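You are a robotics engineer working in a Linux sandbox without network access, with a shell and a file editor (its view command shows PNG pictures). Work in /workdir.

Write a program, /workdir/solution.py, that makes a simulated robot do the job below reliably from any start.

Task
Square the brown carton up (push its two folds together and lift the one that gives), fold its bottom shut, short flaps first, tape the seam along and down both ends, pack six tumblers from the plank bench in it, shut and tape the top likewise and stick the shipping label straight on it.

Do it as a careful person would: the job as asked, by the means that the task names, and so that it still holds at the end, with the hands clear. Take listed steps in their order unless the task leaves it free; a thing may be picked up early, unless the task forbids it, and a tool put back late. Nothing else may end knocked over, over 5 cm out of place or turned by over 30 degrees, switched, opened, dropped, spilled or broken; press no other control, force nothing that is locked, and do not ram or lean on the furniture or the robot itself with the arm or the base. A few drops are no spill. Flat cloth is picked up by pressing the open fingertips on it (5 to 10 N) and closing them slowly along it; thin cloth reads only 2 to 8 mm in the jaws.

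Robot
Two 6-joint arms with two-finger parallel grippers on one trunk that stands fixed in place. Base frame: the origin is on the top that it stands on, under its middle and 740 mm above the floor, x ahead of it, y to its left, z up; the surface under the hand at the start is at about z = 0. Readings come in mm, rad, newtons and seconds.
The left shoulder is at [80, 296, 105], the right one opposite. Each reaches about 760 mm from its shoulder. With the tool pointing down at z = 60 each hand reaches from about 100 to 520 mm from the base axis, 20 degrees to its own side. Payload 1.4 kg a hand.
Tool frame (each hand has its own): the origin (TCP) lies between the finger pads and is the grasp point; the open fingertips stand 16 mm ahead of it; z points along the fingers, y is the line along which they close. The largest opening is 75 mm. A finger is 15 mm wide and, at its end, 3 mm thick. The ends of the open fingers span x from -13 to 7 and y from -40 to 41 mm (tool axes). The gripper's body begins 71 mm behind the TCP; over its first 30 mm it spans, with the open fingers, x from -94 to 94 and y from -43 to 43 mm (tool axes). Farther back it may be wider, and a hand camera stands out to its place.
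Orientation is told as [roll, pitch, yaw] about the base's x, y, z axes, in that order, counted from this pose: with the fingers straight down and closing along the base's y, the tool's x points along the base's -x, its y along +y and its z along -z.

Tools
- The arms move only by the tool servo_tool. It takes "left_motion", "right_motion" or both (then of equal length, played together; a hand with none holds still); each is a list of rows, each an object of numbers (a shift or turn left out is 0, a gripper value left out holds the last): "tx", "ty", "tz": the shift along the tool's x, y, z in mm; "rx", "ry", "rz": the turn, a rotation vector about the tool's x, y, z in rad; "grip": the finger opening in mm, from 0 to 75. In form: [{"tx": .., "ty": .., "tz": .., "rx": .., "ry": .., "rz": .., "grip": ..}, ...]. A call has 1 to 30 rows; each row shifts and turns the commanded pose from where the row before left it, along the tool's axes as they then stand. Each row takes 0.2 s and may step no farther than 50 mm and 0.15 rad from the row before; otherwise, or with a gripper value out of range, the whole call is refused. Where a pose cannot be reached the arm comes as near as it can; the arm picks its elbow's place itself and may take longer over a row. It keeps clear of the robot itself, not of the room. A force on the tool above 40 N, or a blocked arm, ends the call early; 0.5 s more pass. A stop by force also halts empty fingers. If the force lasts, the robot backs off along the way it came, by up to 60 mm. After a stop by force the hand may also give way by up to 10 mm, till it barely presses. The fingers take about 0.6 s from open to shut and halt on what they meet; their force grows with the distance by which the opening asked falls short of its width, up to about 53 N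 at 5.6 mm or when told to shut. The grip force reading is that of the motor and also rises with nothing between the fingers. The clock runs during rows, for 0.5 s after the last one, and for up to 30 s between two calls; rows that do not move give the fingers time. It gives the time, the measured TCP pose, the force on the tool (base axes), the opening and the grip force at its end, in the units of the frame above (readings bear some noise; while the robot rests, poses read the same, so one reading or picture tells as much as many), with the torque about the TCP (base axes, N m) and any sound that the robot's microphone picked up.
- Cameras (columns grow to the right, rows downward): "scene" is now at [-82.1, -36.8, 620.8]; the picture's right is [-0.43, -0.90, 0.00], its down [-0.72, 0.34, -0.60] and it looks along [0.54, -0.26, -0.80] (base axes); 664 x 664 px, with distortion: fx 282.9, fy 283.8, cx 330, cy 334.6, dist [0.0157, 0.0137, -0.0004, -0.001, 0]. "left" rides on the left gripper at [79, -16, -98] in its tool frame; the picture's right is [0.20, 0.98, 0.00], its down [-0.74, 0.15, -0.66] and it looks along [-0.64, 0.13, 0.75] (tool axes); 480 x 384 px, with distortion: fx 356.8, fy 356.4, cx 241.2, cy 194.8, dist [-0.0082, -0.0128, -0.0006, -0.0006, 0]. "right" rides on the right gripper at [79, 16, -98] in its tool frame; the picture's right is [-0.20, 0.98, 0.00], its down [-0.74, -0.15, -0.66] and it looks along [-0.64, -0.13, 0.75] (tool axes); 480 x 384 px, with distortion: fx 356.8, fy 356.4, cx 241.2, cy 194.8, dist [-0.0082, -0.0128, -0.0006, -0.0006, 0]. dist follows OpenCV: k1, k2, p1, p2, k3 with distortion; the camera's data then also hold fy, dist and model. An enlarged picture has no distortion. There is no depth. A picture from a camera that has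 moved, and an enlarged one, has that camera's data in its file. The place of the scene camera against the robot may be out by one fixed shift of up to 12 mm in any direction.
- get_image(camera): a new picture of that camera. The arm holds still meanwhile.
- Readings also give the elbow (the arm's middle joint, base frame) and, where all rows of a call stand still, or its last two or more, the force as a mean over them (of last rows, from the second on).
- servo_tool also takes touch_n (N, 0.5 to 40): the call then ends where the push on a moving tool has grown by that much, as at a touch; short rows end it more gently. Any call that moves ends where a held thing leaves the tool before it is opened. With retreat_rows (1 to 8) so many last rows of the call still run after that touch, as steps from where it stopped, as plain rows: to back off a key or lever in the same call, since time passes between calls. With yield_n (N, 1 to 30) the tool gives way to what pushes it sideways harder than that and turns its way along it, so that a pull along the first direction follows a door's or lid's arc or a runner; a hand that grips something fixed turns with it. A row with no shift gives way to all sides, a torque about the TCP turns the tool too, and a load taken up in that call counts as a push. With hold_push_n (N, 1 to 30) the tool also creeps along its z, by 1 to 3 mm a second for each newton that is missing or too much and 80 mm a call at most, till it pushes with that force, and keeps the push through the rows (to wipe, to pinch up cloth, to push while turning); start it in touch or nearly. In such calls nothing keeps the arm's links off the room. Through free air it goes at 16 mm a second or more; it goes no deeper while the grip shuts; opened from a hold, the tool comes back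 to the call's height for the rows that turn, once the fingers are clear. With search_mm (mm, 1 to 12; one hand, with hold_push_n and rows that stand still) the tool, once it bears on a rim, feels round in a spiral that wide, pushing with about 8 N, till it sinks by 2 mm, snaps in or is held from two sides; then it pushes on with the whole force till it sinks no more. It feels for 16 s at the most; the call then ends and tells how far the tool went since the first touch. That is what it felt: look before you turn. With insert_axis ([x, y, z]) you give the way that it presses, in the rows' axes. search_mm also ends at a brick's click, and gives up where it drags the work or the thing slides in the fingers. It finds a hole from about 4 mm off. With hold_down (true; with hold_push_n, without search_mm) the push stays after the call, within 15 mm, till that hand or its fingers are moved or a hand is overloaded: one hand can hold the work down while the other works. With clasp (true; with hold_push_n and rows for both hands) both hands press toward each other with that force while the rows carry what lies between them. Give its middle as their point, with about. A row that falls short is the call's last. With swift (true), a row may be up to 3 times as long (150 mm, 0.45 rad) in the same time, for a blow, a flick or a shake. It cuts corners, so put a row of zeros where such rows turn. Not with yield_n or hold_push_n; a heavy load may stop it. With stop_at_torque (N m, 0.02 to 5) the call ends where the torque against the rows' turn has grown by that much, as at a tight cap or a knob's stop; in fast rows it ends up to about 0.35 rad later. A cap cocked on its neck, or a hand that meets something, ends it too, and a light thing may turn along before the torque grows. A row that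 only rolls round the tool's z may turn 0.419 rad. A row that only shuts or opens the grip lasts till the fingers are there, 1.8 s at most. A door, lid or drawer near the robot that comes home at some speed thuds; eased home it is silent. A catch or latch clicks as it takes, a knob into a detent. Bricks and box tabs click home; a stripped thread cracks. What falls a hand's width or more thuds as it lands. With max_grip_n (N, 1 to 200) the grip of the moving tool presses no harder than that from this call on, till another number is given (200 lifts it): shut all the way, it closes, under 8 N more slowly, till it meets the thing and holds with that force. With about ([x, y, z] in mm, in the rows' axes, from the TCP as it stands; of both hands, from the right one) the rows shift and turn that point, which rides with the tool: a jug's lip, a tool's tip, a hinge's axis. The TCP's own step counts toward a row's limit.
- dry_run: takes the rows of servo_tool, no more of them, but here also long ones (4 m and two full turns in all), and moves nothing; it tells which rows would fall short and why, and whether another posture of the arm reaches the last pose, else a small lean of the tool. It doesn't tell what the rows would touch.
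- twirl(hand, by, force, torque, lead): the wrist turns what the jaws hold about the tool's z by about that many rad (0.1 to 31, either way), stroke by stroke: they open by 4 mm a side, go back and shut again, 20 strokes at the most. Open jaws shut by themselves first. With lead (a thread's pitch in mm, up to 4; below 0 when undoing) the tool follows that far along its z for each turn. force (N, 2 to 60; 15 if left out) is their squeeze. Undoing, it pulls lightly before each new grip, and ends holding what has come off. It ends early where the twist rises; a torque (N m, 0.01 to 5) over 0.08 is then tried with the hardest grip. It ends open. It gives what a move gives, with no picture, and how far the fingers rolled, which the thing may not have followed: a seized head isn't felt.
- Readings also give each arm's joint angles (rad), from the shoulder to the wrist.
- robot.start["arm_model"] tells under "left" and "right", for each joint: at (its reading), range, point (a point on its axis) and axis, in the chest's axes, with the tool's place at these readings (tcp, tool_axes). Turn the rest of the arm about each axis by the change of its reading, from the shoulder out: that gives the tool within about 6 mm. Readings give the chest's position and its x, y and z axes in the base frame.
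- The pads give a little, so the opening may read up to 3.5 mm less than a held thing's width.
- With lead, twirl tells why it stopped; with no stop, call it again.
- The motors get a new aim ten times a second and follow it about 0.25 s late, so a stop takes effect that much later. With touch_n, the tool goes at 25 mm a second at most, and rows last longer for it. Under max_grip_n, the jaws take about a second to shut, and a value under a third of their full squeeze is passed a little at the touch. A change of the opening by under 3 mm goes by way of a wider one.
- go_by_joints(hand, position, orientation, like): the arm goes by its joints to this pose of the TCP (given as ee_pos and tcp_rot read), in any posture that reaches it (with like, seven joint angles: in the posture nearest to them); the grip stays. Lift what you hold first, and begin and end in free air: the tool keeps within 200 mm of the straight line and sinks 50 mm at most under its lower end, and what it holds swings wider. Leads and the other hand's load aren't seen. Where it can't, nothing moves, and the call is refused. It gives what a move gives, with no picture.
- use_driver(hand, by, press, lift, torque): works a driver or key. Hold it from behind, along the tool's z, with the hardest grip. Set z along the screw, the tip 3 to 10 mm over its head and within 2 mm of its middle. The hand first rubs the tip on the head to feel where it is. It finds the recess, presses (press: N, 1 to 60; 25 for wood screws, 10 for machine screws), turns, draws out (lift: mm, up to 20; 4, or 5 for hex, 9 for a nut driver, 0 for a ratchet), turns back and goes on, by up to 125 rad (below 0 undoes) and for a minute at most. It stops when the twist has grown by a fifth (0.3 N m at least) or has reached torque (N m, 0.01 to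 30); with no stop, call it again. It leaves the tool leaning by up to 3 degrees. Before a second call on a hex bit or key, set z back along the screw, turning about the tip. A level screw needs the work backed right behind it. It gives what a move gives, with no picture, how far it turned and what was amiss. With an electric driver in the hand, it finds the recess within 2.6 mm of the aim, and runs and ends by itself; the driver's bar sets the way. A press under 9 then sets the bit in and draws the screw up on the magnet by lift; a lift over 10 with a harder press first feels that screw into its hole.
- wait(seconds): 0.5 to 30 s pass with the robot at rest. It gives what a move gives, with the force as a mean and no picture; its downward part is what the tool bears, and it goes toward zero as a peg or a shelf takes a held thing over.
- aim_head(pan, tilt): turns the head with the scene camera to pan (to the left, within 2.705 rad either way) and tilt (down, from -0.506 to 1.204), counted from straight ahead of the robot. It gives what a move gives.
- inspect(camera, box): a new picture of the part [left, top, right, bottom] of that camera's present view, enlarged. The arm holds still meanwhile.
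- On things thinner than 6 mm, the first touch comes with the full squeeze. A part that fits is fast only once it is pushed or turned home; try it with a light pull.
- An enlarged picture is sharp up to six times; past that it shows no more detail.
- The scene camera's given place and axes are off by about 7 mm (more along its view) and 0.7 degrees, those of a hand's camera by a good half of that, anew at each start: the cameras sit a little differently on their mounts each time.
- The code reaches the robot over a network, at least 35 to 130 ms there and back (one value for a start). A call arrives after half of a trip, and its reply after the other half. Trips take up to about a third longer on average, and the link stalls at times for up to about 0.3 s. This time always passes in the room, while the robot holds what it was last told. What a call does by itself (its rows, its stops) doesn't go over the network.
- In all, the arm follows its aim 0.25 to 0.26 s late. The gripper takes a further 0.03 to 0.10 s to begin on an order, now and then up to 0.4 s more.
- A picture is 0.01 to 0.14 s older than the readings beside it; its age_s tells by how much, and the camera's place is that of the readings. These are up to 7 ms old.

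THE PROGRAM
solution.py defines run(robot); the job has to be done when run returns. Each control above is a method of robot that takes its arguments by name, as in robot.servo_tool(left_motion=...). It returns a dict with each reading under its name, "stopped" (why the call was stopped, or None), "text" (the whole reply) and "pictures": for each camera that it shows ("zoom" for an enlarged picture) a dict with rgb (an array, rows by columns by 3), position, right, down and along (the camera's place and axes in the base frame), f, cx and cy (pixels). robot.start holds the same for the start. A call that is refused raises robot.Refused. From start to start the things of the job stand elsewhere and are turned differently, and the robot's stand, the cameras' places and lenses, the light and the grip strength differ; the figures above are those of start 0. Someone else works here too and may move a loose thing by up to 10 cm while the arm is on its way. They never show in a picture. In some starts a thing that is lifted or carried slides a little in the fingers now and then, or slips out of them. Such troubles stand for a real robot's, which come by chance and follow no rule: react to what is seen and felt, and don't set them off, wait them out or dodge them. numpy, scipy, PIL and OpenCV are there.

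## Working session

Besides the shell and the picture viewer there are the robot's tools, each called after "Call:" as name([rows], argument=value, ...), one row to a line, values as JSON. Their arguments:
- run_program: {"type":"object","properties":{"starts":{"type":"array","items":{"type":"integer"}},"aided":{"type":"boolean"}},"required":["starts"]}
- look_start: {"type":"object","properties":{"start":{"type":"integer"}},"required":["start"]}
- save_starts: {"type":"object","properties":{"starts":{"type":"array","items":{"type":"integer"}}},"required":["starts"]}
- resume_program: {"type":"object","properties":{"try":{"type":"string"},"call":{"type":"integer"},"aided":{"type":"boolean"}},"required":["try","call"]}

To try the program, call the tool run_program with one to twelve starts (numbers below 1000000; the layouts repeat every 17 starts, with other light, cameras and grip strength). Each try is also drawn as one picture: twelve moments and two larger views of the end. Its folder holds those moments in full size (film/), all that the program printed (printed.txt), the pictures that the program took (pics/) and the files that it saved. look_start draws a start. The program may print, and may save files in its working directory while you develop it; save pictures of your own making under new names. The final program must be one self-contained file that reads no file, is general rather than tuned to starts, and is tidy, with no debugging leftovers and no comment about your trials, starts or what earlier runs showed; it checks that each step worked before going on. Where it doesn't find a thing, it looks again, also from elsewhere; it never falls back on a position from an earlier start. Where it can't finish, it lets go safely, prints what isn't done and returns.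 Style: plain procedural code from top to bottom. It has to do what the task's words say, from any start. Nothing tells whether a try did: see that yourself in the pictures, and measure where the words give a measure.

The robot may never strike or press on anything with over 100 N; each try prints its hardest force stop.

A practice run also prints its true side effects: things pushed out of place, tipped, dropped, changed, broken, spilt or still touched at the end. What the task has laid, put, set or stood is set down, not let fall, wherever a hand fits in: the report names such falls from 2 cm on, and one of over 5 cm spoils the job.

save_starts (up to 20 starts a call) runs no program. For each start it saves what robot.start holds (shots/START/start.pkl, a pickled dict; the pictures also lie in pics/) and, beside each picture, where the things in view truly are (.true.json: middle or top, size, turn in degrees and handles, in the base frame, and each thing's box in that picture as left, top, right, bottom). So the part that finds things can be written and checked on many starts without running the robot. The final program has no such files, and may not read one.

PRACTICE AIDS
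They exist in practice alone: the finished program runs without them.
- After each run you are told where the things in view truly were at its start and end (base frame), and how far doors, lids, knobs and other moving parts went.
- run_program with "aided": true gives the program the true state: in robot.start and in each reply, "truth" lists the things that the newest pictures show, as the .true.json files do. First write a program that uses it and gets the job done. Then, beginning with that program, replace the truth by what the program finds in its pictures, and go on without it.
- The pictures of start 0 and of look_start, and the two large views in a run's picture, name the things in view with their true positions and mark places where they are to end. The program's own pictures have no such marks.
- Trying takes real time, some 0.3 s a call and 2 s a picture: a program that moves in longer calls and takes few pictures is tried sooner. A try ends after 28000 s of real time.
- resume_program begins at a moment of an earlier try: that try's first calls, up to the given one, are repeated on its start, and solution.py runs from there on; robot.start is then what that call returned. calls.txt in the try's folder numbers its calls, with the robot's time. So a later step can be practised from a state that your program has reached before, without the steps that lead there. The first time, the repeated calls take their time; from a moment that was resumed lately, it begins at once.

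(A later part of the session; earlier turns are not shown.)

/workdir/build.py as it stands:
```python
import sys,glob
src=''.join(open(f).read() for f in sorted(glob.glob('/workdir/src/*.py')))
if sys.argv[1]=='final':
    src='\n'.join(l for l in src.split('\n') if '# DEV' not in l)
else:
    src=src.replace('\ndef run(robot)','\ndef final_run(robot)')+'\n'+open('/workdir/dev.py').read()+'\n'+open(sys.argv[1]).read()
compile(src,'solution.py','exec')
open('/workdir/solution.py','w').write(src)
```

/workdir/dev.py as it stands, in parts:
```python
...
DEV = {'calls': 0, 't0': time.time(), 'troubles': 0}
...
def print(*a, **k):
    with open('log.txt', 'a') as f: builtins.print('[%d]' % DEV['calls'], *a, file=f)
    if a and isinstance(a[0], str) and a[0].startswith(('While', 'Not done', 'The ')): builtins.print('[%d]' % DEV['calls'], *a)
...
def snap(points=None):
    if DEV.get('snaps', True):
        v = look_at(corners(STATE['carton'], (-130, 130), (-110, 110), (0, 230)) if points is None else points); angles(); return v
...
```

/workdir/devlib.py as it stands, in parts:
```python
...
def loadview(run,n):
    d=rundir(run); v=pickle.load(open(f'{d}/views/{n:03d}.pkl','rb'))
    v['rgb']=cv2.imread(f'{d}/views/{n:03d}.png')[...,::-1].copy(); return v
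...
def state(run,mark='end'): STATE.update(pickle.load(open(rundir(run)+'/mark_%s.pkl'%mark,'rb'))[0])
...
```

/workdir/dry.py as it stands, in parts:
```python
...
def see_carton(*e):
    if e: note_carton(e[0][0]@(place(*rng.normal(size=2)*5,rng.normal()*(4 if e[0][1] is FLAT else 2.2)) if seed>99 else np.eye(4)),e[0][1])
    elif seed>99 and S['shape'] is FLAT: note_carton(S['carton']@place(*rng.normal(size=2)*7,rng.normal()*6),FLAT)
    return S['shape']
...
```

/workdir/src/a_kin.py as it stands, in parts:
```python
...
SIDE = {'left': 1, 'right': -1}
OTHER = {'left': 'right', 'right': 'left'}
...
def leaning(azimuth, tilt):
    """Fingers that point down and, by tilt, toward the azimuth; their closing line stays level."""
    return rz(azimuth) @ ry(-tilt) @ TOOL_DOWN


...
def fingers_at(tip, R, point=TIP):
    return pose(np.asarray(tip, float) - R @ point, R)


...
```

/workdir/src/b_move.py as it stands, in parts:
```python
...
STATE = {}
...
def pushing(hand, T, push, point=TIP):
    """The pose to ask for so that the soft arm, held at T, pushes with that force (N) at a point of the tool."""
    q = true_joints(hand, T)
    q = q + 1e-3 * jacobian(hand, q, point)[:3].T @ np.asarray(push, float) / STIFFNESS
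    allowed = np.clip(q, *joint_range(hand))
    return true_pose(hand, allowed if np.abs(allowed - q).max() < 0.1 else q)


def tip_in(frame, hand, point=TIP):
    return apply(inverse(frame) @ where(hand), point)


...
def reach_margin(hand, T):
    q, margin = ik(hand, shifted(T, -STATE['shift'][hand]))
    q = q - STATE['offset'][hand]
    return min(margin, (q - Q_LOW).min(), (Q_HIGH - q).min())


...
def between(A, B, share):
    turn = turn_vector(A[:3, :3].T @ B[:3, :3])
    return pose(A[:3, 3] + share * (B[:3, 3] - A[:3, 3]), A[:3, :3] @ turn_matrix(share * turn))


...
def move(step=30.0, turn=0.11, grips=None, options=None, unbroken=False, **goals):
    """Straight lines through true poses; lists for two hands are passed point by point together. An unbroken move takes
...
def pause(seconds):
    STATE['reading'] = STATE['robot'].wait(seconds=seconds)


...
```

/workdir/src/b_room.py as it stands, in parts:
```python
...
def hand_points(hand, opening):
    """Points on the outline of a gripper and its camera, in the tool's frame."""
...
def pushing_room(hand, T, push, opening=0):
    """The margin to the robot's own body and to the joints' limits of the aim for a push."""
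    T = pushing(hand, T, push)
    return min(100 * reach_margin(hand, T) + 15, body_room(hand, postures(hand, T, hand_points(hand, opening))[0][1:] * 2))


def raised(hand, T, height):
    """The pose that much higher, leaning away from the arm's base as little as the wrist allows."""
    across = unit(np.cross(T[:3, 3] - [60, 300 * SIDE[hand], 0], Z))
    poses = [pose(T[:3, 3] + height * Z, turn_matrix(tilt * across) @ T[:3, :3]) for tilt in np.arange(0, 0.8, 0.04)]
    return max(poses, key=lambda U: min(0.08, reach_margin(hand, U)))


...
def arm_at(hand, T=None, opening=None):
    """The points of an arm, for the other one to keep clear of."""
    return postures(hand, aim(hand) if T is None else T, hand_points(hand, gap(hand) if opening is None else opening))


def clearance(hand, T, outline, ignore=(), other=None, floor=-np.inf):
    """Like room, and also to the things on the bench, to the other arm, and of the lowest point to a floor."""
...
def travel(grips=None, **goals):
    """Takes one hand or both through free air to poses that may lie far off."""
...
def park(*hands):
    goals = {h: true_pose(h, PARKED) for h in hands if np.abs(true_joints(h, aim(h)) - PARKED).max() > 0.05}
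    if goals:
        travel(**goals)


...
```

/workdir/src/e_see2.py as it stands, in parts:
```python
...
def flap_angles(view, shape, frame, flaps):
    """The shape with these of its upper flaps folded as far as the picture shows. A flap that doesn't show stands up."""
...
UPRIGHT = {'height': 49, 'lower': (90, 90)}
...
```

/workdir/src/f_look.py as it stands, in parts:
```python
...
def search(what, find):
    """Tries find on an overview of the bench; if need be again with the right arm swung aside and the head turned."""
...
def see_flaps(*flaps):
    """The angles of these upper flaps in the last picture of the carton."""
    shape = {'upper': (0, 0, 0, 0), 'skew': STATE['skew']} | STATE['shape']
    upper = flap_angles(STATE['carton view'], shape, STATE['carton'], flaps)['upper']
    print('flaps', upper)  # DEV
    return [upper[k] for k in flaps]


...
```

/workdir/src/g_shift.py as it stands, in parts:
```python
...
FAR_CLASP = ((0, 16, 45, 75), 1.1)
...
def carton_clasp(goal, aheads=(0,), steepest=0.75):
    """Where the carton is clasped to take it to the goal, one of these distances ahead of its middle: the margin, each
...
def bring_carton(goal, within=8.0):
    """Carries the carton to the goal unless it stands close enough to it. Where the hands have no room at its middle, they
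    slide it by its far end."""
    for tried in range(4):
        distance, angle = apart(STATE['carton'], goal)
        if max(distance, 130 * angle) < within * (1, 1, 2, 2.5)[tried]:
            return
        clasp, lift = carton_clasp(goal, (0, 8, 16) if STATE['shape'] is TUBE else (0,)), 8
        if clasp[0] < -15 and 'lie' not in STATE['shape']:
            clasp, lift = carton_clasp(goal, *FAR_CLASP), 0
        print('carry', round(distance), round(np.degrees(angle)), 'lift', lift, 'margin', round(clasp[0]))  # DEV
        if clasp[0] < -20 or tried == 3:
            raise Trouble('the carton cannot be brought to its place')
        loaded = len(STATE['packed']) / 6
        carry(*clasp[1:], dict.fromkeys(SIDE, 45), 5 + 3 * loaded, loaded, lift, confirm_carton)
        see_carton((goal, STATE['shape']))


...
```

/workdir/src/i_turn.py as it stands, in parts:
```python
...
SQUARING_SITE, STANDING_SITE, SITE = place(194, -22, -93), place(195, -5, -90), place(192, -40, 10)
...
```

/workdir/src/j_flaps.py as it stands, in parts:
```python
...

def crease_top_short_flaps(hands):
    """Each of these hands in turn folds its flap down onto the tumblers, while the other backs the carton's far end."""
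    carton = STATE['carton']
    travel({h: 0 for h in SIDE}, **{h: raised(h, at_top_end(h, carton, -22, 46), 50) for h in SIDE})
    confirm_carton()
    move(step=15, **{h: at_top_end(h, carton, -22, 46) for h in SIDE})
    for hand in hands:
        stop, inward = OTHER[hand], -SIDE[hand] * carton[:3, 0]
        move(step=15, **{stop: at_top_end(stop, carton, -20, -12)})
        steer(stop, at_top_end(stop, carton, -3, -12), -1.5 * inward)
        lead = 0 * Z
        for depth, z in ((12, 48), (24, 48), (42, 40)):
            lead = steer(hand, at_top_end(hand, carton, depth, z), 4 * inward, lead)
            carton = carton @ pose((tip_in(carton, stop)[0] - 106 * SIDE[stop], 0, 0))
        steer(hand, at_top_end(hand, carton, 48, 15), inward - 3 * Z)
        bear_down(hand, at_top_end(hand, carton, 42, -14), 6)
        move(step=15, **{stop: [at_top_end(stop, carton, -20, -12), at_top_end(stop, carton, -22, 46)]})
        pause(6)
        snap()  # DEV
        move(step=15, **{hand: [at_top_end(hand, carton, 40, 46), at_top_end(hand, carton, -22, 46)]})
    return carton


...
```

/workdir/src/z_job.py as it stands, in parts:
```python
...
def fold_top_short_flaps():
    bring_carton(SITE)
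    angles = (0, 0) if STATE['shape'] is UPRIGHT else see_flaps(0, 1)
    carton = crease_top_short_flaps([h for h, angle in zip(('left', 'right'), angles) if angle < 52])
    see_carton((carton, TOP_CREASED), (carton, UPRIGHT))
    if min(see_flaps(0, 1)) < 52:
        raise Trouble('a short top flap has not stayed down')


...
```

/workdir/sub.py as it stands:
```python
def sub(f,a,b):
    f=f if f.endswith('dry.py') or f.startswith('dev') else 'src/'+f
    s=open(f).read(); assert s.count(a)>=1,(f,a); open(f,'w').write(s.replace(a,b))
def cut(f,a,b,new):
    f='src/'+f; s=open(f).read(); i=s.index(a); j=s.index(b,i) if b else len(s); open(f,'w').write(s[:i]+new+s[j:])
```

```bash
cd /workdir; grep -n "def flap_angles" -A22 src/e_see2.py; grep -n "^def steer" -A24 src/b_move.py; grep -n "^def pushing" -A10 src/b_move.py; grep -n "def job" -A28 dev.py; timeout 100 python3 - <<'E'
from devlib import *
import re
for d in sorted(glob.glob('/workdir/runs/10[3-9]_start*')):
    if not os.path.exists(d+'/mark_pack.pkl') or not os.path.exists(d+'/log.txt'): continue
    txt=open(d+'/log.txt').read(); m=re.search(r'\[(\d+)\] MARK pack',txt)
    if not m: continue
    n=int(m.group(1)); state(d,'pack')
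    try: v=loadview(d,n)
    except Exception as e: print(d,'noview'); continue
    line=[l for l in txt.split('\n') if l.startswith('[%d]'%n) and 'C=' in l]
    shape={'upper':(0,0,0,0),'skew':STATE['skew']}|UPRIGHT
    print(d[-12:],flap_angles(v,shape,STATE['carton'],(2,3))['upper'],re.findall(r'[FK]t=-?\d+',line[0]) if line else '')
E
```

```text
55:def flap_angles(view, shape, frame, flaps):
56-    """The shape with these of its upper flaps folded as far as the picture shows. A flap that doesn't show stands up."""
57-    for k in flaps:
58-        def support(angle):
59-            upper = [angle if j == k else other for j, other in enumerate(shape['upper'])]
60-            panels = carton_panels(**shape | {'upper': upper})[0]
61-            flap = panels[3 * k + 2]
62-            pieces = in_sight(view, frame, panels, np.vstack([pieces_of(loop(flap)[:3], 12), pieces_of([flap[1:3]], 12)]))
63-            eye, a, b = view['T'][:3, 3], *apply(frame, flap[[0, 3]])
64-            pieces = pieces[np.abs((pieces.mean(1) - eye) @ unit(np.cross(a - eye, b - eye))) > 7]
65-            profiles = edge_profiles(view, pieces, 5, 0.8, True)[0] if len(pieces) else np.zeros((1, 21))
66-            return profiles[:, 4:17].max(1).sum() / max(len(pieces), 18), upper
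67-
68-        best, upper = max(map(support, range(-10, 104, 3)))
69-        print('flap', k, upper[k], round(best, 2))  # DEV
70-        shape = shape | {'upper': [0 if j == k and best < 0.3 else angle for j, angle in enumerate(upper)]}
71-    return shape
72-
73-
74-FLAT = {'height': 0}
75-TUBE = {'height': 74, 'lie': rx(np.pi / 2)}
76-STANDING = {'height': 117}
77-HALF_FOLDED = STANDING | {'upper': (90, 90, 0, 0)}
195:def steer(hand, T, push=(0, 0, 0), lead=(0, 0, 0), within=5.0, rounds=2, axes=(1, 1, 1), step=10.0):
196-    """Brings the fingertips to a pose against what resists, aiming beyond it by what they fall short along the axes.
197-    Gives that lead, to be kept for the next stretch."""
198-    for _ in range(rounds):
199-        move(step=step, **{hand: shifted(pushing(hand, T, push), lead)})
200-        short = (apply(T, TIP) - apply(where(hand), TIP)) * axes
201-        if np.linalg.norm(short) < within:
202-            break
203-        lead = np.clip(lead + short, -25, 25)
204-    return lead
205-
206-
207-def feel_down(hand, T, point=TIP):
208-    """Sets a point of the hand lightly on what it is meant to touch at T, and gives the height there."""
209-    move(step=5, **{hand: [shifted(T, 10 * Z), pushing(hand, shifted(T, -6 * Z), -3.5 * Z, point)]})
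210-    return apply(where(hand), point)[2]
211-
212-
213-def pause(seconds):
214-    STATE['reading'] = STATE['robot'].wait(seconds=seconds)
215-
216-
217-def lean_on(hand, push, point=TIP):
218-    """Pushes from where the hand stands; less hard where the arm would count as blocked."""
219-    T, resting = where(hand), read_pose(hand)
87:def pushing(hand, T, push, point=TIP):
88-    """The pose to ask for so that the soft arm, held at T, pushes with that force (N) at a point of the tool."""
89-    q = true_joints(hand, T)
90-    q = q + 1e-3 * jacobian(hand, q, point)[:3].T @ np.asarray(push, float) / STIFFNESS
91-    allowed = np.clip(q, *joint_range(hand))
92-    return true_pose(hand, allowed if np.abs(allowed - q).max() < 0.1 else q)
93-
94-
95-def tip_in(frame, hand, point=TIP):
96-    return apply(inverse(frame) @ where(hand), point)
97-
78:def job(first=None, last=None):
79-    names = [s.__name__ for s, _ in STEPS]
80-    for step, words in STEPS[names.index(first) + 1 if first else 0:names.index(last) + 1 if last else None]:
81-        if not see_through(step, words):
82-            builtins.print('FAILED at', step.__name__); withdraw(); return False
83-        mark(step.__name__)
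84-    return True
85-def run(robot):
86-    begin(Counted(robot))
87-    try:
88-        experiment(robot)
89-    except Halt:
90-        builtins.print('halted')
91-    except Exception:
92-        print(traceback.format_exc()); builtins.print(traceback.format_exc()[-500:])
93-    mark('end'); builtins.print('calls', DEV['calls'], 'clock', round(STATE['reading']['clock']), 'real', round(time.time() - DEV['t0']))
94-def replay_state(run, call):
95-    """the arms' state after a call of an earlier run"""
96-    with open('/workdir/runs/%s/log.pkl' % run, 'rb') as f:
97-        while True:
98-            try: n, cmd, r = pickle.load(f)
99-            except EOFError: break
100-            if n > call: break
101-            STATE['command'] = cmd; STATE['reading'] = r
102-    DEV['calls'] = call; STATE['astray'] = set()
103-def felt(h, point=TIP):
104-    q = ik(h, read_pose(h))[0]; tau = (ik(h, STATE['command'][h])[0] - q) * STIFFNESS
105-    w = 1 / np.array([1, 1, 1, .15, .15, .15])
106-    return np.linalg.lstsq((jacobian(h, q, point)[:3] * 1e-3).T * w[:, None], tau * w, rcond=None)[0]
flap 2 8 0.72
flap 3 2 0.95
109_start194 [0, 0, 8, 2] ['Ft=1', 'Kt=2']
flap 2 8 0.64
flap 3 2 0.95
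109_start195 [0, 0, 8, 2] ['Ft=1', 'Kt=1']
flap 2 8 0.75
flap 3 5 0.98
109_start196 [0, 0, 8, 5] ['Ft=1', 'Kt=1']
flap 2 8 0.63
flap 3 5 0.85
109_start197 [0, 0, 8, 5] ['Ft=1', 'Kt=1']
flap 2 8 0.78
flap 3 2 0.96
109_start199 [0, 0, 8, 2] ['Ft=1', 'Kt=1']
flap 2 8 0.69
flap 3 2 0.96
109_start201 [0, 0, 8, 2] ['Ft=1', 'Kt=1']
flap 2 8 0.67
flap 3 8 0.92
109_start203 [0, 0, 8, 8] ['Ft=1', 'Kt=9']
flap 2 8 0.7
flap 3 5 0.86
109_start204 [0, 0, 8, 5] ['Ft=0', 'Kt=1']
flap 2 8 0.75
flap 3 2 0.99
109_start205 [0, 0, 8, 2] ['Ft=1', 'Kt=1']
```

```bash
cd /workdir; cp -r src keep/src_109; python3 - <<'E'
from sub import sub
sub('j_flaps.py','''def crease_top_short_flaps(hands):''','''def spread_long_flaps():
    """Hooks shut fingers over both long top flaps and bends them outward, so that the short ones can pass between."""
    def at(hand, y, z, lean=0.6):
        return raised(hand, STATE['carton'] @ fingers_at((0, SIDE[hand] * y, z), leaning(-SIDE[hand] * np.pi / 2, lean)), 0)

    park('left', 'right')
    for hand in ('right', 'left'):
        travel({hand: 0}, **{hand: at(hand, 50, 195, 0.7)})
        move(step=10, **{hand: [at(hand, 35, 175), at(hand, 30, 145), at(hand, 52, 145)]})
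    move(step=6, **{h: pushing(h, at(h, 74, 145), 3.5 * SIDE[h] * STATE['carton'][:3, 1] - Z) for h in SIDE})
    pause(3)
    print('   spread', *(tip_in(STATE['carton'], h).round() for h in SIDE))  # DEV
    snap()  # DEV
    move(step=15, **{h: [at(h, 52, 152), at(h, 70, 195, 0.7)] for h in SIDE})
    park('left', 'right')
    see_carton()


def crease_top_short_flaps(hands):''')
sub('g_shift.py','''            clasp, lift = carton_clasp(goal, *FAR_CLASP), 0
''','''            clasp, lift = carton_clasp(goal, *FAR_CLASP), 0
            STATE['long flaps may jam'] = STATE['shape'] is UPRIGHT  # so steep a hand bends them inward
''')
sub('z_job.py','''    angles = (0, 0) if STATE['shape'] is UPRIGHT else see_flaps(0, 1)
''','''    angles = (0, 0) if STATE['shape'] is UPRIGHT else see_flaps(0, 1)
    if STATE.get('long flaps may jam') and min(angles) < 20:
        spread_long_flaps()
        bring_carton(SITE)
    STATE['long flaps may jam'] = True  # in case a short flap still stands after this
''')
E
timeout 100 python3 - <<'E'
from devlib import *
for run in ('109_start203','109_start194'):
  state(run,'pack')
  def at(hand, y, z, lean=0.6):
    return raised(hand, STATE['carton'] @ fingers_at((0, SIDE[hand] * y, z), leaning(-SIDE[hand] * np.pi / 2, lean)), 0)
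  for h in ('right','left'):
    for a in ((50,195,.7),(35,175),(30,145),(52,145),(74,145),(70,195,.7)):
        T=at(h,*a); o=OTHER[h]
        other=arm_at(o,at(o,*((52,145) if a[0]<60 else a)),0) if h=='left' else None
        print(h,a,'tilt',np.arccos(-T[2,2]).round(2),'reach',round(reach_margin(h,T),2),'clear',round(clearance(h,T,hand_points(h,0),['carton'],other)),'push',round(pushing_room(h,T,3.5*SIDE[h]*Y)))
E
```

```text
right (50, 195, 0.7) tilt 0.7 reach 0.29 clear 44 push 39
right (35, 175) tilt 0.6 reach 0.35 clear 50 push 44
right (30, 145) tilt 0.6 reach 0.48 clear 63 push 56
right (52, 145) tilt 0.6 reach 0.42 clear 57 push 51
right (74, 145) tilt 0.6 reach 0.36 clear 51 push 46
right (70, 195, 0.7) tilt 0.7 reach 0.23 clear 38 push 33
left (50, 195, 0.7) tilt 0.7 reach 0.6 clear 39 push 68
left (35, 175) tilt 0.6 reach 0.57 clear 11 push 65
left (30, 145) tilt 0.6 reach 0.69 clear -2 push 77
left (52, 145) tilt 0.6 reach 0.67 clear 16 push 73
left (74, 145) tilt 0.6 reach 0.64 clear 59 push 59
left (70, 195, 0.7) tilt 0.7 reach 0.57 clear 72 push 65
right (50, 195, 0.7) tilt 0.7 reach 0.27 clear 42 push 37
right (35, 175) tilt 0.6 reach 0.34 clear 49 push 43
right (30, 145) tilt 0.6 reach 0.46 clear 61 push 55
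right (52, 145) tilt 0.6 reach 0.4 clear 55 push 50
right (74, 145) tilt 0.6 reach 0.34 clear 49 push 44
right (70, 195, 0.7) tilt 0.7 reach 0.2 clear 35 push 30
left (50, 195, 0.7) tilt 0.7 reach 0.62 clear 47 push 70
left (35, 175) tilt 0.6 reach 0.59 clear 19 push 67
left (30, 145) tilt 0.6 reach 0.71 clear -1 push 79
left (52, 145) tilt 0.6 reach 0.69 clear 21 push 77
left (74, 145) tilt 0.6 reach 0.67 clear 64 push 63
left (70, 195, 0.7) tilt 0.7 reach 0.59 clear 74 push 67
```

```bash
cd /workdir; python3 - <<'E'
from sub import sub, cut
cut('j_flaps.py','''    def at(hand, y, z, lean=0.6):''','''def crease_top_short_flaps(hands):''','''    def at(hand, y, z):
        return STATE['carton'] @ fingers_at((0, SIDE[hand] * y, z), leaning(-SIDE[hand] * np.pi / 2, 0.72))

    park('left', 'right')
    for hand in ('right', 'left'):
        travel({hand: 0}, **{hand: at(hand, 50, 195)})
        move(step=10, **{hand: [at(hand, 30, 175), at(hand, 25, 145), at(hand, 46, 145)]})
    move(step=6, **{h: pushing(h, at(h, 70, 145), 3.5 * SIDE[h] * STATE['carton'][:3, 1] - 2 * Z) for h in SIDE})
    pause(3)
    print('   spread', *(tip_in(STATE['carton'], h).round() for h in SIDE))  # DEV
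    snap()  # DEV
    move(step=15, **{h: [at(h, 46, 152), at(h, 70, 195)] for h in SIDE})
    park('left', 'right')
    see_carton()


''')
E
grep -n "def spread_long_flaps" -A24 src/j_flaps.py; timeout 100 python3 - <<'E'
from devlib import *
for run in ('109_start203',):
  state(run,'pack')
  def at(hand, y, z):
    return STATE['carton'] @ fingers_at((0, SIDE[hand] * y, z), leaning(-SIDE[hand] * np.pi / 2, 0.72))
  for h in ('right','left'):
    for a in ((50,195),(30,175),(25,145),(46,145),(70,145),(70,195)):
        T=at(h,*a); o=OTHER[h]
        other=arm_at(o,at(o,*((46,145) if a[0]<60 else a)),0) if h=='left' else None
        print(h,a,'reach',round(reach_margin(h,T),2),'clear',round(clearance(h,T,hand_points(h,0),['carton'],other)),'push',round(pushing_room(h,T,3.5*SIDE[h]*Y)))
E
python3 build.py final && python3 lint.py; HIDE='^(flap|fallen|confirm|take|carry|relocate|   |gun|label|tumblers)' timeout 150 ./dd 201 | tail -8; python3 build.py final
```

```text
36:def spread_long_flaps():
37-    """Hooks shut fingers over both long top flaps and bends them outward, so that the short ones can pass between."""
38-    def at(hand, y, z):
39-        return STATE['carton'] @ fingers_at((0, SIDE[hand] * y, z), leaning(-SIDE[hand] * np.pi / 2, 0.72))
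40-
41-    park('left', 'right')
42-    for hand in ('right', 'left'):
43-        travel({hand: 0}, **{hand: at(hand, 50, 195)})
44-        move(step=10, **{hand: [at(hand, 30, 175), at(hand, 25, 145), at(hand, 46, 145)]})
45-    move(step=6, **{h: pushing(h, at(h, 70, 145), 3.5 * SIDE[h] * STATE['carton'][:3, 1] - 2 * Z) for h in SIDE})
46-    pause(3)
47-    print('   spread', *(tip_in(STATE['carton'], h).round() for h in SIDE))  # DEV
48-    snap()  # DEV
49-    move(step=15, **{h: [at(h, 46, 152), at(h, 70, 195)] for h in SIDE})
50-    park('left', 'right')
51-    see_carton()
52-
53-
54-def crease_top_short_flaps(hands):
55-    """Each of these hands in turn folds its flap down onto the tumblers, while the other backs the carton's far end."""
56-    carton = STATE['carton']
57-    travel({h: 0 for h in SIDE}, **{h: raised(h, at_top_end(h, carton, -22, 46), 50) for h in SIDE})
58-    confirm_carton()
59-    move(step=15, **{h: at_top_end(h, carton, -22, 46) for h in SIDE})
60-    for hand in hands:
right (50, 195) reach 0.31 clear 46 push 40
right (30, 175) reach 0.44 clear 59 push 54
right (25, 145) reach 0.57 clear 72 push 66
right (46, 145) reach 0.51 clear 66 push 60
right (70, 145) reach 0.42 clear 57 push 52
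right (70, 195) reach 0.23 clear 38 push 34
left (50, 195) reach 0.62 clear 47 push 70
left (30, 175) reach 0.72 clear 24 push 80
left (25, 145) reach 0.84 clear 11 push 88
left (46, 145) reach 0.81 clear 31 push 72
left (70, 145) reach 0.77 clear 64 push 55
left (70, 195) reach 0.59 clear 74 push 67
long lines 0 False
== pack cpu 1 sim 174 
== fold_top_short_flaps cpu 0 sim 44 travel.r.body=-5 crease_top_short_flaps.r.body=-10
== fold_top cpu 1 sim 57 hold_top_short_flaps.r.body=1 travel.r.body=2
== tape_top cpu 1 sim 135 roll_on_top.r.body=-5
== return_gun cpu 0 sim 0 
smooth 12 left
== stick_label cpu 1 sim 94 
== return_feeder cpu 0 sim 0 
```

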